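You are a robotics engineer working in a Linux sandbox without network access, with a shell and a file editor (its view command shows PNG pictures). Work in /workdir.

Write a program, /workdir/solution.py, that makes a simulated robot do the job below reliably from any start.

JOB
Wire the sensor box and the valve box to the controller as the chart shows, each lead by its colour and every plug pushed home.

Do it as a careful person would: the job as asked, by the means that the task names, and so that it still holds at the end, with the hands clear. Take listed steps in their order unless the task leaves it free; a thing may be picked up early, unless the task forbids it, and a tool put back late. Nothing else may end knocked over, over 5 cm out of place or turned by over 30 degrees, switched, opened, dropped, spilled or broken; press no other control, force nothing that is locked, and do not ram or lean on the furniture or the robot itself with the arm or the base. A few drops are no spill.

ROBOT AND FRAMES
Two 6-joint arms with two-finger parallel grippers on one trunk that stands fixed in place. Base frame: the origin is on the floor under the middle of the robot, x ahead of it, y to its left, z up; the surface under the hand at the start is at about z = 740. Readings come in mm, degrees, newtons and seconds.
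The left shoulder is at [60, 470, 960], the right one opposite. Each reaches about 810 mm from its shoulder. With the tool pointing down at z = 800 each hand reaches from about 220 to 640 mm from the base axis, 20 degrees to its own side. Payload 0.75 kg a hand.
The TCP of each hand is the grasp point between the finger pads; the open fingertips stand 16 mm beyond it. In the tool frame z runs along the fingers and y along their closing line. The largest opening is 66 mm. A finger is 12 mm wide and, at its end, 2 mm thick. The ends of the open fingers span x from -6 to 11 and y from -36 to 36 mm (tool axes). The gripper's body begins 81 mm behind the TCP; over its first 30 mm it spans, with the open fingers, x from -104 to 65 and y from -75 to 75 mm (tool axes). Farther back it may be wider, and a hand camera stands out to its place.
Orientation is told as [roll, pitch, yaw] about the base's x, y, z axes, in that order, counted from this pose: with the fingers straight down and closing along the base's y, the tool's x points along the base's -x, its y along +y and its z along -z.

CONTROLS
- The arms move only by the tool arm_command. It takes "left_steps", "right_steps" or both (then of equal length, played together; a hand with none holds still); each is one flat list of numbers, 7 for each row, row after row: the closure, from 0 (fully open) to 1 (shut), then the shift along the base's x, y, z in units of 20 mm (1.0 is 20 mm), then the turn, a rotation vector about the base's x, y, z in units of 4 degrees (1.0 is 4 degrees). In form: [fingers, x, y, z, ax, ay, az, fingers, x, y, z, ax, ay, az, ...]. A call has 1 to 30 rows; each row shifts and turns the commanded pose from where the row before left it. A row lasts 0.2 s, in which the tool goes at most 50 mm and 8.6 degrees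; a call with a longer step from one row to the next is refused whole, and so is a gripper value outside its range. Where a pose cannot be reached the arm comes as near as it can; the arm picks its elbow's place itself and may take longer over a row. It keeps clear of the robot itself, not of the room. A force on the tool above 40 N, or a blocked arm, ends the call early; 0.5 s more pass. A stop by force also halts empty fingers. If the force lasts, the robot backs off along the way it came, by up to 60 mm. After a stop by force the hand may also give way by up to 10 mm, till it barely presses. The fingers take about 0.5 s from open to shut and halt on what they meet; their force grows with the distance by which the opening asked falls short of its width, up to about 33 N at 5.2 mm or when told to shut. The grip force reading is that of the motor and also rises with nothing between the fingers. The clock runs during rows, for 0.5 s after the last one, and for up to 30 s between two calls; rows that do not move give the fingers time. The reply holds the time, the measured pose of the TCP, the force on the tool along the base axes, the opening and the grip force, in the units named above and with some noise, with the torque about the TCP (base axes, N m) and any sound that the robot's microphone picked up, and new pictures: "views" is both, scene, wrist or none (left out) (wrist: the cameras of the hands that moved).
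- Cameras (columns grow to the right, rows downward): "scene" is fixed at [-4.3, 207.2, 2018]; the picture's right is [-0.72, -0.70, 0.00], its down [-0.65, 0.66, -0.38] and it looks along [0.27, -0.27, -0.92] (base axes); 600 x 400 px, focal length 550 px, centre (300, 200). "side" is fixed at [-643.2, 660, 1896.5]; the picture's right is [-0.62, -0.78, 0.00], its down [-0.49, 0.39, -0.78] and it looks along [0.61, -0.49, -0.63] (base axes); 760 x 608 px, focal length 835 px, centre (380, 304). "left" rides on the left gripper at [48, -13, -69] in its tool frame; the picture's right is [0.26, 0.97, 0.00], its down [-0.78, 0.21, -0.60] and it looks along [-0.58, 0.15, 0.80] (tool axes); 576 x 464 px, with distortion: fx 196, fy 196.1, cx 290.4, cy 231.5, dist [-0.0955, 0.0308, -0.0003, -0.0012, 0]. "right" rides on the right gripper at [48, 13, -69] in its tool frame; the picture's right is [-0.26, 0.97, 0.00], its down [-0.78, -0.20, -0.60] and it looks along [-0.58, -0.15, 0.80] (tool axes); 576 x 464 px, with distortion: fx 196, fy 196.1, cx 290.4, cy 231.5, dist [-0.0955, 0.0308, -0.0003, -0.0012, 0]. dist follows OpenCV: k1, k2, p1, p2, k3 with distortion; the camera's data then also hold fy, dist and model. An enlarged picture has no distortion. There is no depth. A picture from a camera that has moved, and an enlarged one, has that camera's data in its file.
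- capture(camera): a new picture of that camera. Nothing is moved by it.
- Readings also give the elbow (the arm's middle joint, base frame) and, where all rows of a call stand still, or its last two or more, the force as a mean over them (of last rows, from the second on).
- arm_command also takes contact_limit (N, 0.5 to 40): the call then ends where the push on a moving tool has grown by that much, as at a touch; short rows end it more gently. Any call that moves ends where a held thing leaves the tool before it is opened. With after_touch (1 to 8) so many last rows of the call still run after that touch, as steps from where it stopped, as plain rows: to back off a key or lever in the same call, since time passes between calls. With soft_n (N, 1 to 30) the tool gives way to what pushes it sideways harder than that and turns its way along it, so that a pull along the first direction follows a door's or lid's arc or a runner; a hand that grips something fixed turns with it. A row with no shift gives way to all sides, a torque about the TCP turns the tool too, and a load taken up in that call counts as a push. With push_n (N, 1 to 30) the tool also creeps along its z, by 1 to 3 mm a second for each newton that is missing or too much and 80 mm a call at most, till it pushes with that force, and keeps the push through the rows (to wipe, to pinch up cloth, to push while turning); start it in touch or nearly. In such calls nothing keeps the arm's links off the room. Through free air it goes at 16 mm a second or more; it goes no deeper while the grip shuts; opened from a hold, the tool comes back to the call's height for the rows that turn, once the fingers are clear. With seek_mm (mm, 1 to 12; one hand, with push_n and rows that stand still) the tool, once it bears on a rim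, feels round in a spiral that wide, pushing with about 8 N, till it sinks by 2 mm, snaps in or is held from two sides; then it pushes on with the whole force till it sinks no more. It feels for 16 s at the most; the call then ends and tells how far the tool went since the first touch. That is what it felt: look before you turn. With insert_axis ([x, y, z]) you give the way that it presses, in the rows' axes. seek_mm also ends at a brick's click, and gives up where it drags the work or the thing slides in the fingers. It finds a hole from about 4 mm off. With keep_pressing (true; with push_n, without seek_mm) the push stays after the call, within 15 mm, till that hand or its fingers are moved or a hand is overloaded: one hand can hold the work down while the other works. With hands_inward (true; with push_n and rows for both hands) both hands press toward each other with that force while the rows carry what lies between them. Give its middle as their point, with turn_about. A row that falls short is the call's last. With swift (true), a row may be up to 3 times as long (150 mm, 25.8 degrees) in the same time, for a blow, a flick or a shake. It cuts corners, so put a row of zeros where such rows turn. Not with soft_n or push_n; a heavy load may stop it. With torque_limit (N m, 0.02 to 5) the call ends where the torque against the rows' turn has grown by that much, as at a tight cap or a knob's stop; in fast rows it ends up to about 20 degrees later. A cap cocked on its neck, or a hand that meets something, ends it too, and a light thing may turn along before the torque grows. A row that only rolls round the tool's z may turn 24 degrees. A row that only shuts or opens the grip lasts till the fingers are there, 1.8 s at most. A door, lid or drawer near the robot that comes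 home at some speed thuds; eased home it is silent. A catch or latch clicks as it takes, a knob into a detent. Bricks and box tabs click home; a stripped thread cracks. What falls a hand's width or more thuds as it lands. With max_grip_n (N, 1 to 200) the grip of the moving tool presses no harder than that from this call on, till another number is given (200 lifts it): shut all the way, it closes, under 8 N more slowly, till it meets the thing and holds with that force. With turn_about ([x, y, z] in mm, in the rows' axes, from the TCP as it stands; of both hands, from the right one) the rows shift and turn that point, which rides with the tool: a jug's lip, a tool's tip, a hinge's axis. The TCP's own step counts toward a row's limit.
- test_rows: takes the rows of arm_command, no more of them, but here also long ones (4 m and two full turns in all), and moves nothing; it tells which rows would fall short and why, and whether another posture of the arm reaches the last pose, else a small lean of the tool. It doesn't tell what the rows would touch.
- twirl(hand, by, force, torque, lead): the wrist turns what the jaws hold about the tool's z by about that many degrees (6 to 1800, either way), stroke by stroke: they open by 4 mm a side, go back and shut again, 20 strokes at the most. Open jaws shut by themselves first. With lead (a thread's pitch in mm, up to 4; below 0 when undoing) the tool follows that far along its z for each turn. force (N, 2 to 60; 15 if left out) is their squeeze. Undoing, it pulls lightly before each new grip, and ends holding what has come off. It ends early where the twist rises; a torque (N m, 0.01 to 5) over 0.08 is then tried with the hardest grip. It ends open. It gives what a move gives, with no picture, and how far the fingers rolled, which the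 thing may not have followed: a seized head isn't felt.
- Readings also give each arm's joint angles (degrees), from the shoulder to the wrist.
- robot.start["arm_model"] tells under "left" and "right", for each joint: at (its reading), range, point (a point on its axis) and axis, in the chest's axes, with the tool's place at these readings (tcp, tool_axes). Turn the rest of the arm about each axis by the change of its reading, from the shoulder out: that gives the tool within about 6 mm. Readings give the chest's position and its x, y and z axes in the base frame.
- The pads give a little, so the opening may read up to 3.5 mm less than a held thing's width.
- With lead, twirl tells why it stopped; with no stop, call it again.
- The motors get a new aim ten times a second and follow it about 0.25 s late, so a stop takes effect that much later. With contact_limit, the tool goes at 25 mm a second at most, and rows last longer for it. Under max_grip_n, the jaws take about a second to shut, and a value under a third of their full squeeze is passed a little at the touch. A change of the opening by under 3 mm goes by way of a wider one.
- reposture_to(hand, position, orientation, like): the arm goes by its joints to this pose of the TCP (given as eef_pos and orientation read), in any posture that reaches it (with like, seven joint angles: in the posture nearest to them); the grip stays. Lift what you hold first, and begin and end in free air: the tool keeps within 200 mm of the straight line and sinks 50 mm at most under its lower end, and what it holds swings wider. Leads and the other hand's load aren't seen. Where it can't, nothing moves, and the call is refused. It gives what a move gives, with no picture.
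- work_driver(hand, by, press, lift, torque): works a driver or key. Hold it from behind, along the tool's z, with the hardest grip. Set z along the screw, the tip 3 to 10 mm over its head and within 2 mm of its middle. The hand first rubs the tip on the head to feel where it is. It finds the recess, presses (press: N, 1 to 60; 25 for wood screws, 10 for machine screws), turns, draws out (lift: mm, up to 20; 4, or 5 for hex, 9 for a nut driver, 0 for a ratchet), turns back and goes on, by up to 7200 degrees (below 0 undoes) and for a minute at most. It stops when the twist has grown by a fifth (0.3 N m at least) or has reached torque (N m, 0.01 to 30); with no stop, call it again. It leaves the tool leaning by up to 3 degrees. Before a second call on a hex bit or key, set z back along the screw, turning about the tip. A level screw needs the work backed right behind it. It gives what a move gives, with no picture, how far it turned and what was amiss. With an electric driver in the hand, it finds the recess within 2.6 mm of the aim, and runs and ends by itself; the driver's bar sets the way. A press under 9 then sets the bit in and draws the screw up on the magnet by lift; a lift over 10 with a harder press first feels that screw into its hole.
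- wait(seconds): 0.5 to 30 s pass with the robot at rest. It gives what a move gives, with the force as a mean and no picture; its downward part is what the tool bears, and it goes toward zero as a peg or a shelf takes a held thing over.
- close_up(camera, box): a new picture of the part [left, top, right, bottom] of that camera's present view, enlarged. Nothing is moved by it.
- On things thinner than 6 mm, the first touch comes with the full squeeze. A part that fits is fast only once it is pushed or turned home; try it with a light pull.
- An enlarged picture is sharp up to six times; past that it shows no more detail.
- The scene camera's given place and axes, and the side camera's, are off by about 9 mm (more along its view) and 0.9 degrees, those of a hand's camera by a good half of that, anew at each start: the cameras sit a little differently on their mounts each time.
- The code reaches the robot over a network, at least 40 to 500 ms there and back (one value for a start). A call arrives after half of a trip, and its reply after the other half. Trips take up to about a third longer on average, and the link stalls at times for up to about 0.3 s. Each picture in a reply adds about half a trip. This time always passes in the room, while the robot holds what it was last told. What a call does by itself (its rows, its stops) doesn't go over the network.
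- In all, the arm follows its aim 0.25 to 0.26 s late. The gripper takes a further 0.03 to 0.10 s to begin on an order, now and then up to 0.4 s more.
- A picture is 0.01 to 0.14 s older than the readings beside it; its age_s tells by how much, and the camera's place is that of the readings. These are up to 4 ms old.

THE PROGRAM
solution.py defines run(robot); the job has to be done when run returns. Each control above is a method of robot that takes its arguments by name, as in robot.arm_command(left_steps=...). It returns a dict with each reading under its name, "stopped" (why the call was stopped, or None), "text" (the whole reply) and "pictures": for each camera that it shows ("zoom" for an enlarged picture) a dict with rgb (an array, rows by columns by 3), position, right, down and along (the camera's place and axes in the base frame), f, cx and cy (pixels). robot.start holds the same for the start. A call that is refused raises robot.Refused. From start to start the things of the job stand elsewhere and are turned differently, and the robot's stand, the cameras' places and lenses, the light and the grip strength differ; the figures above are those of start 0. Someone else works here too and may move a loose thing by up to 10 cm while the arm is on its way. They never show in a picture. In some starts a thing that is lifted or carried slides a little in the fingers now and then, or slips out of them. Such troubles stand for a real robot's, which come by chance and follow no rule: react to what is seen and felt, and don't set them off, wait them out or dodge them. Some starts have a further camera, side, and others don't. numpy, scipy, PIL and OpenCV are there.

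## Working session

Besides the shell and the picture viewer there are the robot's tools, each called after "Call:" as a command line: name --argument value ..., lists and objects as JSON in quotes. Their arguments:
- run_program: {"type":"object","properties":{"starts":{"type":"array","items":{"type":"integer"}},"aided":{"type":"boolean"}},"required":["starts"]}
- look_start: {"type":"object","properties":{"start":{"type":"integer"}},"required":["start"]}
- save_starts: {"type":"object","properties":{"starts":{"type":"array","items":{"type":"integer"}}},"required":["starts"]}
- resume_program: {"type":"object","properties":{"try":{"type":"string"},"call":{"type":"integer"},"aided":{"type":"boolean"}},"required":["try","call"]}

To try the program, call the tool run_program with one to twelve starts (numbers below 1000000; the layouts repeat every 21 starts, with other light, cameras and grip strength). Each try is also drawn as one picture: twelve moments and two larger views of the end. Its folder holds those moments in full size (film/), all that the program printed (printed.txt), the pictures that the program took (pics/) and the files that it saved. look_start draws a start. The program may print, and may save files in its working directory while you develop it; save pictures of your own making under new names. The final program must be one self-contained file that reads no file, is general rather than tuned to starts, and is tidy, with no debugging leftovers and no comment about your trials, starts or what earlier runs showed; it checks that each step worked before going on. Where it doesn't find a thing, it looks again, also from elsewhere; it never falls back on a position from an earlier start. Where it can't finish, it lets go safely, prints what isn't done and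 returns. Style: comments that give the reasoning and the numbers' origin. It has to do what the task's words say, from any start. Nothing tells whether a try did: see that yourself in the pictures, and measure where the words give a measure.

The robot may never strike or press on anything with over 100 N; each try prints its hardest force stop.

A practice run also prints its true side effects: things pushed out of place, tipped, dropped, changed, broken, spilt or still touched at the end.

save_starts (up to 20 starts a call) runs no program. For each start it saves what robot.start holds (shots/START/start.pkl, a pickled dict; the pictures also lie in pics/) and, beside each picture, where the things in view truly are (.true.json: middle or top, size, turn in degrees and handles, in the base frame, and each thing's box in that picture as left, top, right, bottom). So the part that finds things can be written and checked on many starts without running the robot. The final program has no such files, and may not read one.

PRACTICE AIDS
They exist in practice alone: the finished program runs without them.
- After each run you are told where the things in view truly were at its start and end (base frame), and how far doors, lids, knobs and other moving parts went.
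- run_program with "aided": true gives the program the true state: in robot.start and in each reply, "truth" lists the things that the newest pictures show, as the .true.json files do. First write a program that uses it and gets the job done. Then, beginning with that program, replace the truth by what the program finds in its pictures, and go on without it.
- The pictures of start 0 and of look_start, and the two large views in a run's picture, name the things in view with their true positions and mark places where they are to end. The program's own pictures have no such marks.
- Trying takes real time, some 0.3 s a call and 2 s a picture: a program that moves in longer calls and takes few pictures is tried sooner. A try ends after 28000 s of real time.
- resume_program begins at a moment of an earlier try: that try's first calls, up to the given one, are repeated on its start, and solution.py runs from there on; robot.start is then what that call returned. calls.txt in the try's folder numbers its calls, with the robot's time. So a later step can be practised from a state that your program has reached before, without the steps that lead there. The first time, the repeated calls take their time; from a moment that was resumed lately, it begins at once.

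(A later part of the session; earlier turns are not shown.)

```bash
cd /workdir && cat src/a_geom.py src/b_vision.py
```

```text
import functools
from types import SimpleNamespace

import cv2
import numpy as np
from scipy.ndimage import map_coordinates
from scipy.optimize import least_squares
from scipy.spatial.transform import Rotation

rad = np.radians
UP = np.array([0.0, 0.0, 1.0])


# ---------------------------------------------------------------- geometry

def pose(rotation=np.eye(3), position=(0, 0, 0)):
    out = np.eye(4)
    out[:3, :3], out[:3, 3] = rotation, position
    return out


def turn(vector):
    return Rotation.from_rotvec(vector).as_matrix()


def apply(frame, points):
    return np.asarray(points, float) @ frame[:3, :3].T + frame[:3, 3]


def nudged(frame, change):
    """The frame shifted by change[:3] and turned about its own origin by change[3:]."""
    return pose(turn(change[3:]) @ frame[:3, :3], frame[:3, 3] + change[:3])


def difference(goal, frame):
    """The change for which nudged(frame, change) is the goal."""
    return np.r_[goal[:3, 3] - frame[:3, 3],
                 Rotation.from_matrix(goal[:3, :3] @ frame[:3, :3].T).as_rotvec()]


def unit(vector):
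    return vector / np.linalg.norm(vector, axis=-1, keepdims=True)


def pointing(position, heading, rise=0.0):
    """A frame whose x has this heading and rise, and whose y is level."""
    return pose(turn(UP * heading) @ turn([0, -rise, 0]), position)


def heading_of(frame):
    return np.arctan2(frame[1, 0], frame[0, 0])


def wrapped(angle):
    return (angle + np.pi) % (2 * np.pi) - np.pi


def nearest_rotation(matrix):
    left, _, right = np.linalg.svd(matrix)
    return left @ right


# ---------------------------------------------------------------- pictures

class Picture:
    """One picture. `read` is the camera's pose as reported, `pose` the best guess of it."""

    def __init__(self, data):
        self.rgb = data["rgb"].astype(np.float32)
        self.grey = self.rgb.mean(axis=2)
        self.height, self.width = self.grey.shape
        axes = np.array([data["right"], data["down"], data["along"]]).T
        self.read = self.pose = pose(nearest_rotation(axes), data["position"])
        self.f = data["f"]
        # The given centre counts from the picture's edge, an array from its first pixel's middle.
        self.lens = np.array([[self.f, 0, data["cx"] - 0.5],
                              [0, data.get("fy", self.f), data["cy"] - 0.5], [0, 0, 1]])
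        self.dist = np.array(data.get("dist", np.zeros(5)), float)
        self._masks = {}

    @property
    def eye(self):
        return self.pose[:3, 3]

    def project(self, points, camera=None):
        """Pixels of world points. What lies behind the camera lands far outside."""
        camera = self.pose if camera is None else camera
        local = (np.asarray(points, float) - camera[:3, 3]) @ camera[:3, :3]
        x, y = np.moveaxis(local[..., :2] / np.maximum(local[..., 2:], 1e-3), -1, 0)
        k1, k2, p1, p2, k3 = self.dist
        r = np.minimum(x * x + y * y, 9.0)
        gain = 1 + r * (k1 + r * (k2 + r * k3))
        u = x * gain + 2 * p1 * x * y + p2 * (r + 2 * x * x)
        v = y * gain + 2 * p2 * x * y + p1 * (r + 2 * y * y)
        pixels = np.stack([u, v], -1) * np.diag(self.lens)[:2] + self.lens[:2, 2]
        return np.where(local[..., 2:] > 1, np.clip(pixels, -1e4, 1e4), -1e4)

    def rays(self, pixels):
        """Unit directions, in the world, of an (n, 2) array of pixels."""
        flat = cv2.undistortPointsIter(np.asarray(pixels, float).reshape(-1, 1, 2), self.lens,
                                       self.dist, None, None, (3, 30, 1e-9)).reshape(-1, 2)
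        return unit(np.c_[flat, np.ones(len(flat))]) @ self.pose[:3, :3].T

    def on_level(self, pixels, height):
        """Where the pixels' rays meet a level plane; rays that don't go down end far away."""
        rays = self.rays(pixels)
        return self.eye + rays * ((self.eye[2] - height) / np.maximum(-rays[:, 2:], 1e-3))

    def shows(self, pixels, margin=0):
        return np.all((pixels >= margin) & (pixels <= np.array([self.width, self.height]) - 1 - margin), -1)

    def sample(self, image, pixels):
        return map_coordinates(image, [pixels[..., 1], pixels[..., 0]], order=1, mode="nearest")

    def mask(self, kind):
        """1 where the picture has a lead's colour, any of them ("lead"), or the fingers' "black"."""
        if kind not in self._masks:
            hue, saturation, value = cv2.split(cv2.cvtColor(self.rgb / 255, cv2.COLOR_RGB2HSV))
            if kind == "lead":
                found = sum(self.mask(colour) for colour in HUES) > 0
            elif kind == "black":
                found = (self.rgb.max(axis=2) < 0.42 * np.percentile(self.grey, 90)) & (self.mask("lead") == 0)
            else:
                middle, spread, least = HUES[kind]
                found = ((abs((hue - middle + 180) % 360 - 180) < spread)
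                         & (saturation > least) & (saturation * value > 0.11))
            self._masks[kind] = found.astype(np.float32)
        return self._masks[kind]

    def strength(self, colour):
        """How much of the colour each pixel has; it steps up at a lead's edge on any ground."""
        r, g, b = cv2.split(self.rgb)
        return {"red": r - np.maximum(g, b), "yellow": np.minimum(r, g) - b,
                "green": g - np.maximum(r, b), "blue": b - np.maximum(r, g)}[colour]


# Per colour: hue and its spread in degrees, and the least saturation. Under warm light the beige
# table reaches a saturation of 0.5, hence the higher limit for its neighbours, red and yellow.
HUES = {"red": (0, 17, 0.55), "yellow": (48, 14, 0.62), "green": (132, 35, 0.38), "blue": (224, 15, 0.42)}


class Outline:
    """Points on a thing's outline, in its own frame, with the directions along and out of it."""

    def __init__(self, points, along, outward):
        self.points, self.along, self.outward = (
            np.broadcast_to(np.asarray(part, float), np.shape(points)) for part in (points, along, outward))

    @staticmethod
    def joined(parts):
        return Outline(*(np.concatenate([getattr(part, name) for part in parts])
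                         for name in ("points", "along", "outward")))

    @staticmethod
    def line(start, end, outward, count):
        start, end = np.array(start, float), np.array(end, float)
        share = (np.arange(count)[:, None] + 0.5) / count
        return Outline(start + share * (end - start), unit(end - start), outward)


def find_edges(picture, image, pixels, normals, reach, least_step):
    """Searches along each normal, `reach` pixels either way, for the place where the image falls
    most steeply. Gives the offsets, and whether there is a clear edge of the expected direction."""
    steps = np.arange(-np.ceil(reach) - 1, np.ceil(reach) + 1.1, 0.5)
    places = pixels[:, None] + normals[:, None] * steps[:, None]
    values = picture.sample(image, places)
    fall = values[:, :-4] - values[:, 4:]
    rows = np.arange(len(pixels))
    best = 1 + np.argmax(fall[:, 1:-1] * (1 - 0.3 * abs(steps[3:-3]) / (reach + 1)), axis=1)
    before, peak, after = fall[rows, best - 1], fall[rows, best], fall[rows, best + 1]
    bend = before - 2 * peak + after
    between = np.clip(0.5 * (before - after) / np.minimum(bend, -1e-6), -1, 1)
    offsets = steps[best + 2] + 0.5 * between
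    found = pixels + normals * offsets[:, None]
    across = normals[:, ::-1] * [1, -1]
    aside = abs(picture.sample(image, found + across) - picture.sample(image, found - across))
    return offsets, (peak > least_step) & (aside < 0.4 * peak) & (bend < 0) & picture.shows(found, 3)


def fit_outline(picture, image, outline_at, place, prior, reaches, least_step, accept=None, start=None):
    """Fits parameters so that an outline lies on the image's edges (bright inside, dark outside).

    outline_at(x) gives the Outline and place(x, points) its pixels. prior holds the standard
    deviations of the parameters about zero. Each entry of reaches is one round's search width in
    pixels. accept(inner, outer) may veto edges by the pixels just inside and outside of them.
    Gives the parameters, their covariance, the outline and which of its points found their edge."""
    prior = np.asarray(prior, float)
    x = np.zeros(len(prior)) if start is None else np.array(start, float)
    for reach in reaches:
        outline = outline_at(x)
        pixels = place(x, outline.points)
        along = place(x, outline.points + 0.1 * outline.along) - pixels
        normals = unit(along[:, ::-1] * [1, -1] + 1e-12)
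        normals *= np.sign(((place(x, outline.points + 0.1 * outline.outward) - pixels) * normals).sum(1))[:, None]
        offsets, good = find_edges(picture, image, pixels, normals, reach, least_step)
        edges = pixels + normals * offsets[:, None]
        if accept:
            good &= accept(edges - 2.5 * normals, edges + 2.5 * normals)

        def misses(x):
            return ((place(x, outline.points) - edges) * normals).sum(1)

        slopes = np.stack([(misses(x + 1e-3 * d) + offsets) / 1e-3 for d in np.diag(prior)], 1)
        # Tukey weights, narrowed step by step, drop the edges of other things. An edge point is
        # taken as good to 0.5 px, which allows for the errors that its neighbours share.
        step = np.zeros(len(x))
        for width in np.geomspace(2.0 * reach, max(0.4 * reach, 1.0), 6):
            weights = good * np.maximum(1 - ((slopes @ step - offsets) / width) ** 2, 0) ** 2 / 0.5 ** 2
            information = slopes.T @ (slopes * weights[:, None]) + np.eye(len(x))
            step = np.linalg.solve(information, slopes.T @ (weights * offsets) - x / prior)
        x = x + step * prior
    return x, np.linalg.inv(information) * np.outer(prior, prior), outline, good & (abs(misses(x)) < 1.0)


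# ---------------------------------------------------------------- the fingers

# A fingertip in the tool frame, measured in the hand cameras' pictures: its end runs from TIP_FAR
# to TIP_NEAR (the camera's side), and the finger flares above it.
TIP_FAR, TIP_NEAR, TIP_Z, TIP_THICK = -1.6, 8.55, 16.0, 1.9


def finger_outline(opening):
    parts = []
    for side in (1, -1):
        far = np.array([TIP_FAR, side * opening / 2, TIP_Z])
        near = np.array([TIP_NEAR, side * opening / 2, TIP_Z])
        outer = near + [0, side * TIP_THICK, 0]
        parts += [Outline.line(far, far + 25 * np.array([-0.35, 0.10 * side, -1]), [-1, -side, 0], 20),
                  Outline.line(far + [0.7, 0, 0], near - [0.7, 0, 0], [0, -side, 1], 12),
                  Outline.line(outer, outer + 20 * np.array([0.19, 0.43 * side, -1]), [1, side, 0], 20)]
    return Outline.joined(parts)


def find_mount(picture, mount, opening):
    """The camera's true pose in the tool frame, from the fingertips' outline, or None."""
    outline = finger_outline(opening)
    inside, outside = (outline.points + side * unit(outline.outward) for side in (-0.8, 1.2))
    # The mount is off by about 5 mm, more along its view: try all places within three times that.
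    grid = np.mgrid[-10:10.1, -10:10.1, -20:20.1].reshape(3, -1).T @ mount[:3, :3].T
    light = cv2.GaussianBlur(np.log(picture.rgb.max(axis=2) + 10), (0, 0), 1.5)
    contrast = (picture.sample(light, picture.project(outside - grid[:, None], mount))
                - picture.sample(light, picture.project(inside - grid[:, None], mount)))
    shift = grid[np.argmax(np.clip(contrast, -0.3, 0.6).mean(axis=1))]
    x, _, _, found = fit_outline(
        picture, -picture.grey, lambda x: outline, lambda x, points: picture.project(points, nudged(mount, x)),
        [8, 8, 8, rad(0.5), rad(0.5), rad(0.5)], (8, 5, 3, 2), 12, start=np.r_[shift, 0, 0, 0])
    return nudged(mount, x) if min(half.mean() for half in np.split(found, 2)) > 0.7 else None


# ---------------------------------------------------------------- the boxes

# Sizes read off rectified pictures of the boxes' fronts. A box's frame lies on its front, in the
# middle of its sockets; x points into the box and y to the left.
TABLE = 740.0
SOCKET_Z = TABLE + 36.0
SOCKET_RADIUS = 8.5
BOX_TOPS = (58.0, 31.0, 58.0)                # with the sensor and the valve that stand on them
BOX_DEPTH, BOX_END = 70.0, 31.0
BOX_SOCKETS = ((25.0, -25.0), (112.5, 67.5, 22.5, -22.5, -67.5, -112.5), (25.0, -25.0))
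BOX_APART = 225.0                            # about this far from the controller's middle to a box's
SOCKETS = [(box, y) for box, places in enumerate(BOX_SOCKETS) for y in places]
SOCKET_NAMES = ("sensor +", "sensor SIG", "24 V", "IN 1", "IN 2", "OUT 1", "OUT 2", "0 V", "valve +", "valve -")


def find_discs(picture):
    """The middles of the dark round things, placed at the range where they would be sockets."""
    grey = cv2.GaussianBlur(picture.grey, (0, 0), 0.6)
    size = int(picture.f * 0.3) | 1
    ground = cv2.morphologyEx(grey, cv2.MORPH_CLOSE, np.ones((size, size), np.uint8))
    dark = cv2.morphologyEx((grey < 0.62 * ground).astype(np.uint8), cv2.MORPH_OPEN, np.ones((2, 2), np.uint8))
    middles = []
    for contour in cv2.findContours(np.roll(dark, (-1, -1), (0, 1)), cv2.RETR_LIST, cv2.CHAIN_APPROX_NONE)[0]:
        if not 20 <= len(contour) <= 600:
            continue
        centre, sizes, angle = cv2.fitEllipse(contour)
        if min(sizes) < 6 or max(sizes) > 2.5 * min(sizes):
            continue
        spokes = np.linspace(0, 2 * np.pi, 36, endpoint=False)
        axes = turn(UP * rad(angle))[:2, :2]
        circle = np.c_[np.cos(spokes), np.sin(spokes)]
        pixels = centre + (circle * (np.array(sizes) + 1) / 2) @ axes.T + 0.5
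        normals = unit((circle / sizes) @ axes.T)
        offsets, good = find_edges(picture, -picture.grey, pixels, normals, 2, 10)
        good &= abs(offsets) < 1.5
        if good.mean() < 0.85:
            continue
        rays = picture.rays((pixels + normals * offsets[:, None])[good])
        view = unit(rays.mean(axis=0))
        across = np.linalg.svd(view[None])[2][1:]
        centre, sizes, _ = cv2.fitEllipse((1000 * rays @ across.T).astype(np.float32))
        view = unit(view + np.array(centre) @ across / 1000)
        middles.append(picture.eye + view * 2000 * SOCKET_RADIUS / max(sizes))
    return np.array(middles).reshape(-1, 3)


class Row:
    """The three boxes: sensor, controller and valve, from left to right. `numbers` holds the
    controller's x, y, z and heading, then each end box's x, y and heading from a straight row."""

    def __init__(self, numbers):
        self.numbers = np.array(numbers, float)
        self.frame = pointing(self.numbers[:3], self.numbers[3])
        self.table = self.numbers[2] - (SOCKET_Z - TABLE)
        ends = self.numbers[4:].reshape(2, 3)
        self.boxes = [self.frame @ pointing([x, y + (1 - box) * BOX_APART, 0], heading)
                      for box, (x, y, heading) in enumerate([ends[0], np.zeros(3), ends[1]])]
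        self.sockets = np.array([self.boxes[box] @ pose(position=[0, y, 0]) for box, y in SOCKETS])
        self.middles = self.sockets[:, :3, 3]

    def depth_in(self, points):
< truncated lines 311-356 >
...0 if box == 1 else 16.0 for box, _ in SOCKETS])
    matches = {}
    for left in discs:
        for right in discs:
            length = np.linalg.norm(left - right)
            count = round(length / 45)
            if not 2 <= count <= 5 or abs(length - 45 * count) > 4 or left[1] - right[1] < 0.8 * length:
                continue
            along = (left - right) / (45 * count)
            for first in range(2, 8 - count):
                misses = discs[None] - (left + (places - places[first])[:, None] * along)[:, None]
                # a disc's range is less sure than its direction
                misses = np.hypot(misses @ along, 0.4 * np.linalg.norm(np.cross(misses, along), axis=2))
                match = tuple((k, misses[k].argmin()) for k in range(len(places)) if misses[k].min() < slack[k])
                matches[match] = len(match)
    ranked = sorted(matches, key=matches.get, reverse=True)
    if not ranked or len(ranked[0]) < 5:
        return None
    if any(len(other) == len(ranked[0]) and not set(other) & set(ranked[0]) for other in ranked[1:]):
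        return None
    return {socket: discs[disc] for socket, disc in ranked[0]}


# ---------------------------------------------------------------- the plugs

# A plug's frame lies in the middle of its barrel, with x toward the pin. The profile, as pairs of
# x and radius, was read off an enlarged side view: strain relief, taper, barrel, front face.
PLUG_RADIUS = 6.38
PLUG_FRONT = 15.4
PIN_LENGTH = 14.2
PROFILE = np.array([[-27.2, 2.7], [-20.4, 3.93], [-PLUG_FRONT, PLUG_RADIUS], [PLUG_FRONT, PLUG_RADIUS], [PLUG_FRONT, 0]])


def plug_outline(eye):
    """The outline of a plug as seen from `eye`, which is given in the plug's frame."""
    far, toward = np.hypot(eye[1], eye[2]), np.arctan2(eye[2], eye[1])
    steps = np.diff(PROFILE, axis=0)
    normals = unit(np.c_[-steps[:, 1], steps[:, 0]])
    # A stretch of the profile faces the eye at angles round the axis whose cosine exceeds this.
    limits = (PROFILE[:-1, 1] - normals[:, 0] / np.maximum(normals[:, 1], 1e-6) * (eye[0] - PROFILE[:-1, 0])) / far
    parts = []
    for k, count in enumerate((4, 5, 24)):
        for side in (1, -1):
            if abs(limits[k]) < 0.97:
                angle = toward + side * np.arccos(limits[k])
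                spoke = np.array([0, np.cos(angle), np.sin(angle)])
                ends = [[x, 0, 0] + radius * spoke for x, radius in PROFILE[k:k + 2]]
                parts.append(Outline.line(*ends, normals[k, 1] * spoke + [normals[k, 0], 0, 0], count))
    angles = np.linspace(0, 2 * np.pi, 36, endpoint=False)
    for k in (2, 3):                         # the barrel's rims, where one side faces the eye and one doesn't
        angle = toward + angles[(np.cos(angles) > limits[k - 1]) != (np.cos(angles) > limits[k])]
        spokes = np.c_[0 * angle, np.cos(angle), np.sin(angle)]
        outward = normals[k - 1] + normals[k]
        parts.append(Outline([PROFILE[k, 0], 0, 0] + PROFILE[k, 1] * spokes, np.cross([1, 0, 0], spokes),
                             outward[1] * spokes + [outward[0], 0, 0]))
    return Outline.joined(parts)


class Plug:
    """A plug as one picture showed it. Of its outline, `sides` is the share found on the worse of
    the barrel's sides, and `front` and `back` count the points found on its rim and its taper."""

    def __init__(self, frame, outline, found):
        self.frame, self.edges = frame, int(found.sum())
        x = outline.points[:, 0]
        barrel = np.flatnonzero((x > PROFILE[2, 0] + 0.1) & (x < PLUG_FRONT - 0.1))
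        self.sides = min(half.mean() for half in np.split(found[barrel], 2)) if len(barrel) else 0.0
        self.front = int(found[x > PLUG_FRONT - 0.1].sum())
        self.back = int(found[x < PROFILE[2, 0] + 0.1].sum())

    @property
    def middle(self):
        return self.frame[:3, 3]


def fit_plug(picture, colour, frame, prior, reaches):
    """Fits a plug near `frame`. prior: its sureness along x, y, z and about y and z of that frame."""
    def at(x):
        return frame @ pose(turn([0, x[3], x[4]]), x[:3])

    def accept(inner, outer):
        own = picture.mask(colour)
        return (picture.sample(own, inner) > 0.5) & (picture.sample(own, outer) < 0.5)

    x, _, outline, found = fit_outline(
        picture, picture.strength(colour), lambda x: plug_outline(apply(np.linalg.inv(at(x)), picture.eye)),
        lambda x, points: picture.project(apply(at(x), points)), prior, reaches, 8, accept)
    return Plug(at(x), outline, found)


def plug_likeness(picture, colour, middles, axes):
    """How well plugs with these middles and axes explain the picture's patch of the colour, up to 1.
    Where a finger or another lead may hide them, the picture counts for little either way."""
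    inside = np.array([(x, y) for x in np.linspace(-14, 14, 7) for y in (-4.7, 0, 4.7)]
                      + [(-18, 2.7), (-18, -2.7), (-22, 0), (-25, 0), (-28, 0), (-30, 0)])
    outside = np.array([(x, y) for x in np.linspace(-13, 13, 4) for y in (-9, 9)]
                       + [(x, y) for x in (-23, -26, -29) for y in (-5.8, 5.8)])
    ahead = np.array([(x, y) for x in (2, 5) for y in (-3.5, 0, 3.5)])
    views = unit(middles - picture.eye)
    across = unit(np.cross(views, axes))
    # Seen aslant, the front rim bulges forward.
    cosine = np.minimum(abs((views * axes).sum(1)), 0.9)
    bulge = PLUG_FRONT + PLUG_RADIUS * cosine / np.sqrt(1 - cosine ** 2)

    def pixels(spots, shift=0.0):
        along = spots[None, :, :1] + np.reshape(shift, (-1, 1, 1))
        return picture.project(middles[:, None] + along * axes[:, None] + spots[None, :, 1:] * across[:, None])

    own = picture.mask(colour)
    hidden = np.clip(picture.mask("lead") + picture.mask("black") - own, 0, 1)
    spots = pixels(inside)
    score = np.where(picture.shows(spots), picture.sample(own + 0.55 * hidden, spots), 0.5).mean(1)
    return (score - 0.6 * picture.sample(own, pixels(outside)).mean(1)
            - 0.3 * picture.sample(own, pixels(ahead, bulge)).mean(1))


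def find_plugs(picture, colour, table, wanted):
    """All plugs of the colour that lie on the table where wanted(points) allows them."""
    own = cv2.morphologyEx(picture.mask(colour).astype(np.uint8), cv2.MORPH_CLOSE, np.ones((3, 3), np.uint8))
    thickness = cv2.distanceTransform(own, cv2.DIST_L2, 5)
    ridge = np.argwhere((thickness > 1.4) & (thickness >= cv2.dilate(thickness, np.ones((3, 3))) - 0.01))[:, ::-1]
    if not len(ridge):
        return []
    level = table + 6.0
    spots = picture.on_level(ridge, level)
    scale = np.linalg.norm(spots - picture.eye, axis=1) * ((picture.rays(ridge) @ picture.pose[:3, 2]) / picture.f)
    radii = thickness[ridge[:, 1], ridge[:, 0]] * scale
    # A cable's radius is 1.9 mm, so what is twice as thick may be a plug.
    order = [k for k in np.argsort(-radii) if 3.4 < radii[k] < 14]
    order = [k for k, allowed in zip(order, wanted(spots[order])) if allowed] if order else []
    headings, shifts, sideways = np.mgrid[0:2 * np.pi:rad(7.5), -12:12.1:2, -1.5:1.6:1.5].reshape(3, -1)
    axes = np.c_[np.cos(headings), np.sin(headings), 0 * headings]
    tried, plugs = [], []
    for k in order:
        if any(np.linalg.norm(spots[k] - spot) < 9 for spot in tried) or len(tried) > 14:
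            continue
        tried.append(spots[k])
        middles = spots[k] + shifts[:, None] * axes + sideways[:, None] * np.cross(UP, axes)
        scores = plug_likeness(picture, colour, middles, axes)
        best = np.argmax(scores)
        if scores[best] < 0.6:
            continue
        frame = pointing(middles[best], headings[best])
        reach = max(2.0, 1.5 / scale[k])
        plug = fit_plug(picture, colour, frame, [8, 8, 6, rad(3), rad(10)], np.geomspace(reach, 1.5, 4))
        plug.likeness = plug_likeness(picture, colour, plug.middle[None], plug.frame[None, :3, 0])[0]
        if plug.likeness > 0.7 and plug.sides > 0.25 and plug.front + plug.back >= 5:
            plugs.append(plug)
    plugs.sort(key=lambda plug: -plug.likeness - 0.2 * plug.sides)
    return [plug for k, plug in enumerate(plugs)
            if all(np.linalg.norm(np.cross(unit(better.middle - picture.eye), plug.middle - picture.eye)) > 10
                   for better in plugs[:k])]


def find_held(picture, colour, expected):
    """The plug between the fingers, which may have slid or tipped there, or None."""
    along, up, tip = np.mgrid[-14:14.1:2, -6:8.1:2, -rad(48):rad(49):rad(6)].reshape(3, -1)
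    middles = apply(expected, np.c_[along, 0 * up, up])
    axes = np.c_[np.cos(tip), 0 * tip, np.sin(tip)] @ expected[:3, :3].T
    likely = np.argsort(-plug_likeness(picture, colour, middles, axes))[:12:3]
    guesses = [expected] + [expected @ pointing([along[k], 0, up[k]], 0, tip[k]) for k in likely]
    pixel = picture.f / np.linalg.norm(expected[:3, 3] - picture.eye)
    # The flat fingers keep the plug in their middle plane.
    plugs = [fit_plug(picture, colour, guess, [5, 0.3, 4, rad(12), rad(1.5)], np.geomspace(2 * pixel, 2, 5))
             for guess in guesses]
    best = max(plugs, key=lambda plug: plug.edges + 2 * (plug is plugs[0]))
    note('held', [(p.edges, p.front, p.back) for p in plugs])
    return best if best.front >= 4 and best.back >= 8 else None


def find_gap(picture, colour, socket):
    """How far the front of a plug in this socket stands off the box, or None if none is seen."""
    pixel = picture.f / np.linalg.norm(socket[:3, 3] - picture.eye)
    plugs = [fit_plug(picture, colour, socket @ pose(position=[-PLUG_FRONT - gap, 0, 0]),
                      [3, 0.4, 0.4, rad(2), rad(2)], np.geomspace(max(1.5 * pixel, 2), 1.5, 4)) for gap in (0, 4, 8, 12)]
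    best = max(plugs, key=lambda plug: plug.edges)
    gap = -apply(np.linalg.inv(socket), best.middle)[0] - PLUG_FRONT
    note('gap', colour, gap, best.edges, best.sides, best.front, best.back)
    return gap if best.edges >= 25 and best.front + best.back >= 8 and gap < PIN_LENGTH else None


# ---------------------------------------------------------------- the cables

CABLE_RADIUS = 2.0


def find_cables(picture, colour, plug):
    """Points on the cables round a lying plug, in its frame. A cable may hang in the air, so its
    range is told by its thickness, to about 4 mm."""
    # Off its axis the picture stretches what it shows, so it is redrawn as if aimed at the plug.
    view = unit(plug.middle - picture.eye)
    step, across = 0.002, np.linalg.svd(view[None])[2][1:]
    rays = view + np.moveaxis(np.mgrid[-0.5:0.5:step, -0.5:0.5:step], 0, -1) @ across
    pixels = picture.project(picture.eye + 100 * rays)
    to_plug = np.linalg.inv(plug.frame)
    eye, block, points = apply(to_plug, picture.eye), np.ones((3, 3)), []
    for kind in HUES:
        own = ((picture.sample(picture.mask(kind), pixels) > 0.5) & picture.shows(pixels)).astype(np.uint8)
        thickness = cv2.distanceTransform(cv2.morphologyEx(own, cv2.MORPH_CLOSE, block), cv2.DIST_L2, 0)
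        ridge = (thickness > 4) & (thickness > cv2.dilate(thickness, block) - 0.3)
        count, total, squares = (cv2.GaussianBlur(ridge * thickness ** power, (0, 0), 10)[ridge] for power in range(3))
        ways = rays[ridge] @ to_plug[:3, :3].T
        ranges = CABLE_RADIUS / (step * total / count) * np.sqrt(np.linalg.norm(ways, axis=1))
        to_table = (eye[2] + PLUG_RADIUS - CABLE_RADIUS) / np.maximum(-ways[:, 2], 1e-3)
        # What seems far under the table is a sliver of a cable; what is too high, or tapers, is a plug.
        found = eye + ways * np.minimum(ranges, to_table)[:, None]
        keep = (ranges < 1.2 * to_table) & (found[:, 2] < 45) & (squares * count < 1.01 * total ** 2)
        if kind == colour:                   # not the plug itself, nor its own tail
            level = eye + ways * (eye[2] / np.maximum(-ways[:, 2:], 1e-3))
            keep &= (abs(level[:, 1]) > PLUG_RADIUS + 1) | (level[:, 0] > PLUG_FRONT + 10)
        points.append(found[keep])
    return np.concatenate(points)


# ---------------------------------------------------------------- the chart

def read_chart(pictures, row):
    """The two sockets that each colour joins, or None if the pictures don't show all of it.

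    The chart has a dot for each socket, in the sockets' order, and each lead is a U under them."""
    # It leans back behind the boxes. On a plane about there, 1 mm a pixel, it appears upright.
    up, left = np.mgrid[290:20:-1.0, 550:-550:-1.0]
    plane = apply(row.frame, np.stack([110 + 0.57 * up, left, 0.82 * up - (SOCKET_Z - TABLE)], -1))
    layers = {kind: np.zeros(up.shape, np.float32) for kind in (*HUES, "light")}
    for picture in pictures:
        pixels = picture.project(plane)
        shown = picture.shows(pixels)
        for kind, layer in layers.items():
            image = picture.rgb.max(axis=2) if kind == "light" else picture.mask(kind)
            layer[shown] = picture.sample(image, pixels[shown])
    paper = cv2.morphologyEx(layers["light"], cv2.MORPH_CLOSE, np.ones((31, 31)))
    dark = cv2.GaussianBlur(1 - layers["light"] / (paper + 1), (0, 0), 2.5)
    ends = {}
    for colour in HUES:
        line = layers[colour] > 0.5
        # Closing bridges the places where one line crosses another.
        count, labels = cv2.connectedComponents(cv2.morphologyEx(line.astype(np.uint8), cv2.MORPH_CLOSE, np.ones((17, 17))))
        for label in sorted(range(1, count), key=lambda label: -(labels == label).sum()):
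            spots = np.argwhere(line & (labels == label))
            (top, first), (bottom, last) = spots.min(axis=0), spots.max(axis=0)
            if last - first < 30 or bottom - top < 25 or len(spots) > 0.6 * (last - first) * (bottom - top):
                continue
            legs = [spots[side * (spots[:, 1] - (first + last) / 2) >= 0] for side in (-1, 1)]
            tips = [leg[leg[:, 0] < leg[:, 0].min() + 4].mean(axis=0) for leg in legs]
            if all(map_coordinates(dark, [[tip[0] - 5], [tip[1]]], order=1, mode="nearest")[0] > 0.25 for tip in tips):
                ends[colour] = tips
                break
    note('chart', ends)
    if len(ends) < len(HUES):
        return None
    # The dots without a line are the dark places on the straight line through the lines' ends.
    tips = np.concatenate(list(ends.values()))
    columns = np.arange(tips[:, 1].min(), tips[:, 1].max())
    rows = np.polyval(np.polyfit(tips[:, 1], tips[:, 0], 1), columns) - 2
    darkness = map_coordinates(dark, [rows, columns], order=1, mode="nearest")
    dots = list(tips[:, 1])
    for k in np.argsort(-darkness):
        if darkness[k] > 0.42 and min(abs(columns[k] - dot) for dot in dots) > 15:
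            dots.append(columns[k])
    note('dots', np.sort(dots), darkness[np.clip(np.array(dots) - columns[0], 0, len(columns) - 1).astype(int)])
    if len(dots) != len(SOCKETS):
        return None
    return {colour: tuple(sorted(dots).index(tip[1]) for tip in pair) for colour, pair in ends.items()}
```

```bash
cd /workdir && cat src/c_arm.py
```

```text
# ---------------------------------------------------------------- an arm

FULL_OPENING = 66.0
HAND_DOWN = np.diag([-1.0, 1.0, -1.0])       # the tool's axes when its orientation reads zero
JOINTS = [0, 1, 3, 4, 5, 6]                  # of the seven that are read, the third is fixed
PLAY = rad([0.2, 0.5, 0.33, 0, 0, 0])        # half the lag that a joint shows on turning round
OFFSET_DOUBT = rad([1.2, 1.2, 1.2, 3.5, 2.5, 3.5])   # "mostly 2 to 6 degrees", mainly in the wrist


class Unfinished(Exception):
    """The job can't go on."""


def hand(position, heading=0.0, lean=0.0):
    """The tool's pose with the fingers leaning forward by `lean` from straight down."""
    return pointing(position, heading, lean) @ pose(HAND_DOWN)


class Arm:
    """One arm, moved in true poses.

    Its true joint angles are the read ones plus `offsets`, which the camera measures on the boxes.
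    Its motors reach an angle only if they are aimed past it: by `sag` for the weight, which is
    learnt from the readings, and by PLAY in the direction of travel for the friction."""

    def __init__(self, robot, side):
        self.robot, self.side = robot, side
        self.sign = 1 if side == "left" else -1
        start, model = robot.start, robot.start["arm_model"][side]
        chest = pose(nearest_rotation(np.array(start["chest axes"]).T), start["chest position"])
        self.zero = rad(model["at"])[JOINTS]
        self.limits = rad(model["range"])[JOINTS]
        self.pivots = apply(chest, np.array(model["point"])[JOINTS])
        self.axes = unit(np.array(model["axis"])[JOINTS]) @ chest[:3, :3].T
        self.tool = chest @ pose(nearest_rotation(np.array(model["tool_axes"]).T), model["tcp"])
        self.offsets, self.doubt = np.zeros(6), np.diag(OFFSET_DOUBT ** 2)
        self.sag, self.joints = np.zeros(6), self.zero
        self.aim = self.take(start)
        self.whole_view = Picture(start["pictures"][side])
        self.told_mount = self.mount = np.linalg.inv(self.aim) @ self.whole_view.read
        self.asked = FULL_OPENING

    # -- kinematics

    def chain(self, joints):
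        """The tool's pose at these joint angles, and its change per radian of each of them."""
        frame, axes, pivots = np.eye(4), [], []
        for axis, pivot, angle in zip(self.axes, self.pivots, joints - self.zero):
            axes.append(frame[:3, :3] @ axis)
            pivots.append(apply(frame, pivot))
            rotation = turn(axis * angle)
            frame = frame @ pose(rotation, pivot - rotation @ pivot)
        frame = frame @ self.tool
        return frame, np.r_[np.cross(axes, frame[:3, 3] - np.array(pivots)).T, np.array(axes).T]

    def solve(self, goal, joints):
        """The joint angles for a pose, near the given ones, or None if there are none."""
        for _ in range(40):
            frame, slopes = self.chain(joints)
            miss = difference(goal, frame)
            if np.abs(miss * [1, 1, 1, 300, 300, 300]).max() < 0.005:
                return joints
            step = np.linalg.lstsq(slopes, miss, rcond=None)[0]
            joints = joints + step / max(1.0, np.abs(step).max() / 0.35)
        return None

    def reach_margin(self, goal):
        """By how many mm the wrist could go farther from the shoulder; below 0 if out of reach."""
        shoulder, elbow, wrist = self.pivots[[1, 2, 4]]
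        length = np.linalg.norm(elbow - shoulder) + np.linalg.norm(wrist - elbow)
        return length - np.linalg.norm(apply(goal @ np.linalg.inv(self.tool), wrist) - shoulder)

    def allows(self, joints):
        """Whether true joint angles are well within range, with the wrist bent the usual way.
        A straight wrist would have to spin for the smallest sideways turn."""
        read = joints - self.offsets
        return (np.all((read > self.limits[:, 0] + rad(5)) & (read < self.limits[:, 1] - rad(5)))
                and min(read[4], joints[4]) > rad(7) and abs(read[3]) < rad(125))

    def posture(self, goal):
        """The true joint angles for a pose, or None if the arm can't take it."""
        joints = self.solve(goal, self.zero) if self.reach_margin(goal) > 8 else None
        if joints is None:
            return None
        if joints[4] < 0:
            joints = joints * [1, 1, 1, 1, -1, 1] + np.pi * np.array([0, 0, 0, 1, 0, 1])
        joints = wrapped(joints)
        return joints if self.allows(joints) else None

    def strain(self, goal):
        """0 for an easy pose, more for a stretched arm or a nearly straight wrist, inf if impossible."""
        joints = self.posture(goal)
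        if joints is None:
            return np.inf
        return max(0, 1 - self.reach_margin(goal) / 60) ** 2 * 6 + max(0, 1 - joints[4] / rad(25)) ** 2 * 6

    @property
    def pose(self):
        return self.chain(self.joints + self.offsets)[0]

    # -- readings

    def take(self, reply):
        """Notes a reply's readings and gives the tool's pose as read."""
        rotation = Rotation.from_euler("xyz", reply[self.side + "_orientation"], degrees=True).as_matrix()
        read = pose(rotation @ HAND_DOWN, reply[self.side + "_eef_pos"])
        self.update_joints(read, rad(reply[self.side + "_joint angles"])[JOINTS])
        self.opening = reply[self.side + "_gripper_width"]
        self.force = np.array(reply[self.side + "_wrist_force"])
        self.stopped, self.heard = reply["stopped"], str(reply.get("heard"))
        return read

    def update_joints(self, read, rough):
        # The pose is read finer than the joints. The offsets drift by some tenths of a degree for
        # each radian that the posture changes.
        joints = self.solve(read, rough)
        joints = rough if joints is None else joints
        travel = np.abs(joints - self.joints)[:5].max()
        self.doubt = self.doubt + np.eye(6) * (rad(0.25) ** 2 * travel + rad(0.03) ** 2)
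        self.joints = joints

    def look(self, spots=None, box=None):
        """An enlarged picture from the hand: round some world points, or of a box of its view."""
        if box is None:
            size = np.array([self.whole_view.width, self.whole_view.height])
            pixels = np.clip(self.whole_view.project(spots, self.pose @ self.mount), 0, size)
            low, high = pixels.min(axis=0), pixels.max(axis=0)
            half = size / 2 * np.clip(((high - low) / size).max(), 1 / 6, 1.0)
            middle = np.clip((low + high) / 2, half, size - half)
            box = [int(round(edge)) for edge in np.r_[middle - half, middle + half]]
        picture = Picture(self.robot.close_up(camera=self.side, box=box)["pictures"]["zoom"])
        self.update_joints(picture.read @ np.linalg.inv(self.told_mount), self.joints)
        picture.pose = self.pose @ self.mount
        return picture

    def correct(self, picture, row):
        """Corrects the offsets, and the picture's pose, by the sockets in the picture.
        Gives how much of each socket's rim was found."""
        tool, slopes = self.chain(self.joints + self.offsets)
        slopes[:3] += np.cross(slopes[3:].T, picture.eye - tool[:3, 3]).T
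        root = np.linalg.cholesky(self.doubt)
        x, covariance, rims = row.fit(picture, slopes @ root)
        if rims.max() < 0.3:
            return 0 * rims
        self.offsets = self.offsets + root @ x
        # Errors of the boxes' model don't average out over pictures, so some doubt always stays.
        self.doubt = root @ covariance @ root.T + np.eye(6) * rad(0.03) ** 2
        picture.pose = self.pose @ self.mount
        return rims

    # -- moving

    def send(self, aims, rest=2, **options):
        """Aims the motors at these poses, one a row, and then holds still for `rest` rows."""
        closure = float(np.clip(1 - self.asked / FULL_OPENING, 0, 1))
        rows = []
        for aim in aims:
            step = difference(aim, self.aim)
            count = int(np.ceil(max(np.linalg.norm(step[:3]) / 45, np.linalg.norm(step[3:]) / rad(8), 0.1)))
            rows += [[closure, *(step[:3] / 20 / count), *(step[3:] / rad(4) / count)]] * count
            self.aim = aim
        rows += [[closure, 0, 0, 0, 0, 0, 0]] * rest
        for first in range(0, len(rows), 30):
            steps = [float(number) for row in rows[first:first + 30] for number in row]
            read = self.take(self.robot.arm_command(**{self.side + "_steps": steps}, **options))
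            if self.stopped:                 # a stop aims the motors at where the arm stands
                self.aim = read
                return False
        return True

    def back_off(self, shift):
        """Shifts the aim blindly. After a push that ended without a stop, nobody knows where the
        motors are aimed; in free air that can be told from the readings again."""
        if self.send([nudged(self.aim, np.r_[shift, 0, 0, 0])]):
            way = np.linalg.solve(self.chain(self.joints)[1], np.r_[shift, 0, 0, 0])
            self.aim = self.chain(self.joints + self.sag + PLAY * np.sign(way))[0]

    def follow(self, path, learn):
        """Goes through these read joint angles, one set a row, making up for sag and friction."""
        aimed = self.solve(self.aim, self.joints + self.sag)
        drag = side = np.clip(0 if aimed is None else aimed - self.joints - self.sag, -PLAY, PLAY)
        steps = np.diff(np.r_[[self.joints], path], axis=0)
        ahead = steps.copy()                 # how far each joint still goes before it turns round
        for k in range(len(steps) - 2, -1, -1):
            ahead[k] += np.where(ahead[k] * ahead[k + 1] > 0, ahead[k + 1], 0)
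        aims = []
        for joints, way in zip(path, ahead):
            side = np.where(abs(way) > rad(0.03), PLAY * np.sign(way), side)
            drag = (drag + side) / 2         # a sudden change would swing the joint past its place
            aims.append(self.chain(joints + self.sag + drag)[0])
        done = self.send(aims)
        if done and learn:
            self.sag = self.sag + 0.6 * np.clip(path[-1] - self.joints, -rad(1.5), rad(1.5))
        return done

    def path_to(self, goals, pace):
        """Read joint angles through true poses, `pace` mm a row and slower toward the end. The way
        is straight where the joints allow it. None if a pose can't be reached."""
        frame, joints, path = self.pose, self.joints + self.offsets, []
        for goal in goals:
            change = difference(goal, frame)
            length = max(np.linalg.norm(change[:3]), np.linalg.norm(change[3:]) * 250, 0.01)
            left = [0.0]
            while left[-1] < length:
                gentle = min(0.7, length / 12) + 0.7 * left[-1] if goal is goals[-1] else pace
                left.append(left[-1] + min(pace, gentle))
            shares, leg = 1 - np.array(left[-2::-1]) / left[-1], [joints]
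            for share in shares:
                leg.append(self.solve(nudged(frame, share * change), leg[-1]))
                if leg[-1] is None or not self.allows(leg[-1]):
                    end = self.posture(goal)
                    if end is None:
                        return None
                    leg = [joints, *(joints + shares[:, None] * (end - joints))]
                    break
            path += leg[1:]
            frame, joints = goal, leg[-1]
        return np.array(path) - self.offsets

    def go(self, *goals, pace=30.0, opening=None, within=None, learn=True):
        """Moves through true poses; with `within`, corrects till the tool is that near the last.
        Tells whether it got there unhindered."""
        if opening is not None:
            self.asked = opening
        for _ in range(4):
            path = self.path_to(goals, pace)
            if path is None or not self.follow(path, learn):
                return False
            if within is None or np.linalg.norm(self.pose[:3, 3] - goals[-1][:3, 3]) < within:
                break
            goals = goals[-1:]
        return True

    def grip(self, opening):
        self.asked = opening
        self.send([], rest=4)                # the fingers need up to 0.9 s
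```

```bash
cd /workdir && sed -n 95,150p src/b_vision.py; cat src/d_survey.py
```

```text
        self.sockets = np.array([self.boxes[box] @ pose(position=[0, y, 0]) for box, y in SOCKETS])
        self.middles = self.sockets[:, :3, 3]

    def depth_in(self, points):
        """How far behind the nearest box's front the points lie; below 0 before it."""
        points = np.asarray(points, float)
        local = np.array([apply(np.linalg.inv(box), points) for box in self.boxes])
        beside = np.array([abs(local[box][..., 1]) - BOX_SOCKETS[box][0] for box in range(3)])
        return np.take_along_axis(local[..., 0], np.argmin(beside, axis=0)[None], 0)[0]

    def fit(self, picture, spread):
        """Fits the camera's pose to the sockets' rims. The pose may change by spread @ x, for x of
        unit variance. Gives x, its covariance, and how much of each socket's rim was found."""
        angles = np.linspace(0, 2 * np.pi, 32, endpoint=False)
        spokes = np.c_[0 * angles, np.cos(angles), np.sin(angles)]
        outline = Outline.joined([Outline(apply(socket, SOCKET_RADIUS * spokes),
                                          np.cross([1, 0, 0], spokes) @ socket[:3, :3].T, spokes @ socket[:3, :3].T)
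                                  for socket in self.sockets])
        shown = picture.shows(picture.project(outline.points))
        if shown.sum() < 10:
            return np.zeros(6), np.eye(6), np.zeros(len(SOCKETS))
        lead = cv2.dilate(picture.mask("lead"), np.ones((3, 3)))

        def place(x, points):
            return picture.project(points, nudged(picture.pose, spread @ x))

        # Fingers and plugs hide much of the rims, so first try all shifts of up to 8 mm for the
        # one that has the most dark just inside the rims and light just outside.
        shifts = np.mgrid[0:1, -8:8.1:0.8, -8:8.1:0.8].reshape(3, -1).T @ self.frame[:3, :3].T
        inner, outer = (picture.project((outline.points + side * outline.outward)[shown] + shifts[:, None])
                        for side in (-1.2, 1.2))
        dark, light = picture.sample(picture.grey, inner), picture.sample(picture.grey, outer)
        free = picture.sample(lead, inner) + picture.sample(lead, outer) < 0.2
        contrast = (free * np.clip((light - dark) / (light + dark + 10), -0.1, 0.25)).sum(axis=1)
        shift = shifts[np.argmax(contrast * (1 - 0.02 * np.linalg.norm(shifts, axis=1)))]
        rim = outline.points[shown][::4]
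        wanted, pixel = picture.project(rim + shift), picture.f / np.linalg.norm(rim - picture.eye, axis=1).min()
        start = least_squares(lambda x: np.r_[(place(x, rim) - wanted).ravel() / pixel, x], np.zeros(6)).x
        x, covariance, _, found = fit_outline(
            picture, -picture.grey, lambda x: outline, place, np.ones(6), np.geomspace(max(1.5 * pixel, 3), 1.5, 3), 8,
            lambda inner, outer: picture.sample(lead, inner) + picture.sample(lead, outer) < 0.2, start)
        return x, covariance, found.reshape(-1, len(angles)).mean(axis=1)


def match_row(discs):
    """Tells which discs are which sockets: {socket: middle}, or None if that isn't clear."""
    # The hand's reported pose is off by up to 6 degrees, which is 50 mm at the far sockets.
    discs = discs[abs(discs[:, 2] - SOCKET_Z) < 70]
    places = np.array([y + (1 - box) * BOX_APART for box, y in SOCKETS])
    slack = np.array([4.0 if box == 1 else 16.0 for box, _ in SOCKETS])
    matches = {}
    for left in discs:
        for right in discs:
            length = np.linalg.norm(left - right)
            count = round(length / 45)
            if not 2 <= count <= 5 or abs(length - 45 * count) > 4 or left[1] - right[1] < 0.8 * length:


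# ---------------------------------------------------------------- getting to know the place

def parking(arm):
    return hand([290, arm.sign * 400, 930], 0, rad(20))


def calibrate_camera(arm):
    """Measures where the camera truly sits on the hand."""
    for lean in (35, 15, 55, 0):             # each lean puts another ground behind the fingertips
        arm.go(hand([320, arm.sign * 230, 900], 0, rad(lean)), opening=40.0)
        tips = apply(arm.pose, [(x, y, TIP_Z - z) for x in (-18, 18) for y in (-34, 34) for z in (0, 15)])
        mount = find_mount(arm.look(tips), arm.told_mount, arm.opening)
        if mount is not None:
            arm.mount = mount
            return
    raise Unfinished(f"the {arm.side} camera doesn't show the fingertips")


def overview(arm):
    """Two enlarged pictures, of the left and the right of what lies before the fingers."""
    return [arm.look(box=box) for box in ([0, 0, 316, 255], [260, 0, 576, 255])]


def row_from(match):
    """A straight row through the middles of the matched sockets."""
    ys = np.array([y + (1 - box) * BOX_APART for box, y in SOCKETS])[list(match)]
    middles = np.array(list(match.values()))
    left = unit((ys - ys.mean()) @ middles)
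    middle = middles.mean(axis=0) - ys.mean() * left
    return Row([*middle[:2], SOCKET_Z, np.arctan2(-left[0], left[1]), *np.zeros(6)])


def adjust(row, arms, sightings):
    """Fits the row and the arms' offsets to all sightings of sockets. A sighting holds an arm, its
    read joint angles, and {socket: its middle in the camera's frame}."""
    prior = np.r_[100, 100, 3, 1, np.tile([3, 3, rad(3)], 2), np.tile(OFFSET_DOUBT, len(arms))]
    usual = np.r_[row.numbers[:2], SOCKET_Z, row.numbers[3], np.zeros(len(prior) - 4)]

    def misses(x):
        numbers = usual + x * prior
        middles, offsets, out = Row(numbers[:10]).middles, numbers[10:].reshape(-1, 6), [x]
        for arm, joints, seen in sightings:
            camera = arm.chain(joints + offsets[arms.index(arm)])[0] @ arm.mount
            expected, found = apply(np.linalg.inv(camera), middles[list(seen)]), np.array(list(seen.values()))
            ranges = np.linalg.norm(expected, axis=1)
            # A socket's direction is good to 0.5 mm, given the offsets' drift, and its range to 2 %.
            out += [((unit(expected) - unit(found)) * ranges[:, None]).ravel() / 0.5,
                    (np.linalg.norm(found, axis=1) / ranges - 1) / 0.02]
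        return np.concatenate(out)

    start = (np.r_[row.numbers, np.concatenate([arm.offsets for arm in arms])] - usual) / prior
    fit = least_squares(misses, start, loss="soft_l1", f_scale=3, max_nfev=30)
    numbers, information = usual + fit.x * prior, fit.jac.T @ fit.jac
    for k, arm in enumerate(arms):
        own = slice(10 + 6 * k, 16 + 6 * k)
        arm.offsets = numbers[own]
        arm.doubt = np.linalg.inv(information[own, own]) * np.outer(prior[own], prior[own]) + np.eye(6) * rad(0.1) ** 2
    note('adjust', fit.cost, len(fit.fun), abs(fit.fun).max(), numbers[:10], np.degrees(numbers[10:]))
    return Row(numbers[:10])


def sight_sockets(arm, row=None):
    """A sighting from where the arm stands, or None, and its pictures. Without a row to go by,
    the sockets must show their pattern."""
    pictures = overview(arm)
    discs = [find_discs(picture) for picture in pictures]
    discs = np.array([*discs[0], *(disc for disc in discs[1] if all(np.linalg.norm(discs[0] - disc, axis=1) > 20))])
    match = match_row(discs) if len(discs) else None
    if match is None and row is not None and len(discs):
        misses = np.linalg.norm(row.middles[:, None] - discs[None], axis=2)
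        match = {socket: discs[miss.argmin()] for socket, miss in enumerate(misses) if miss.min() < 20}
    note('sight', arm.side, len(discs), sorted(match or []))
    if not match:
        return None, pictures
    camera = np.linalg.inv(pictures[0].pose)
    return (arm, arm.joints, {socket: apply(camera, middle) for socket, middle in match.items()}), pictures


def survey(arms):
    """Finds the boxes, and with them the errors of both arms' readings."""
    row, sightings = None, []
    for arm in arms:
        arm.go(parking(arm))
    for arm in arms:
        calibrate_camera(arm)
        for x, y, lean in ((300, 170, 48), (340, 90, 52), (270, 250, 55), (360, 200, 45)):
            arm.go(hand([x, arm.sign * y, 900], 0, rad(lean)), opening=FULL_OPENING)
            sighting, _ = sight_sockets(arm)
            if sighting:
                break
        else:
            raise Unfinished(f"the {arm.side} camera doesn't find the boxes")
        sightings.append(sighting)
        row = row or row_from({socket: apply(arm.pose @ arm.mount, middle) for socket, middle in sighting[2].items()})
        row = adjust(row, arms, sightings)
        # Nearer views, from the postures of the work, tell the joints' offsets apart.
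        for y in (60, 200):
            if arm.go(row.frame @ hand([-130, arm.sign * y, 70], 0, rad(48))):
                sighting, _ = sight_sockets(arm, row)
                sightings += [sighting] if sighting else []
                row = adjust(row, arms, sightings)
        arm.go(parking(arm))
    return row
```

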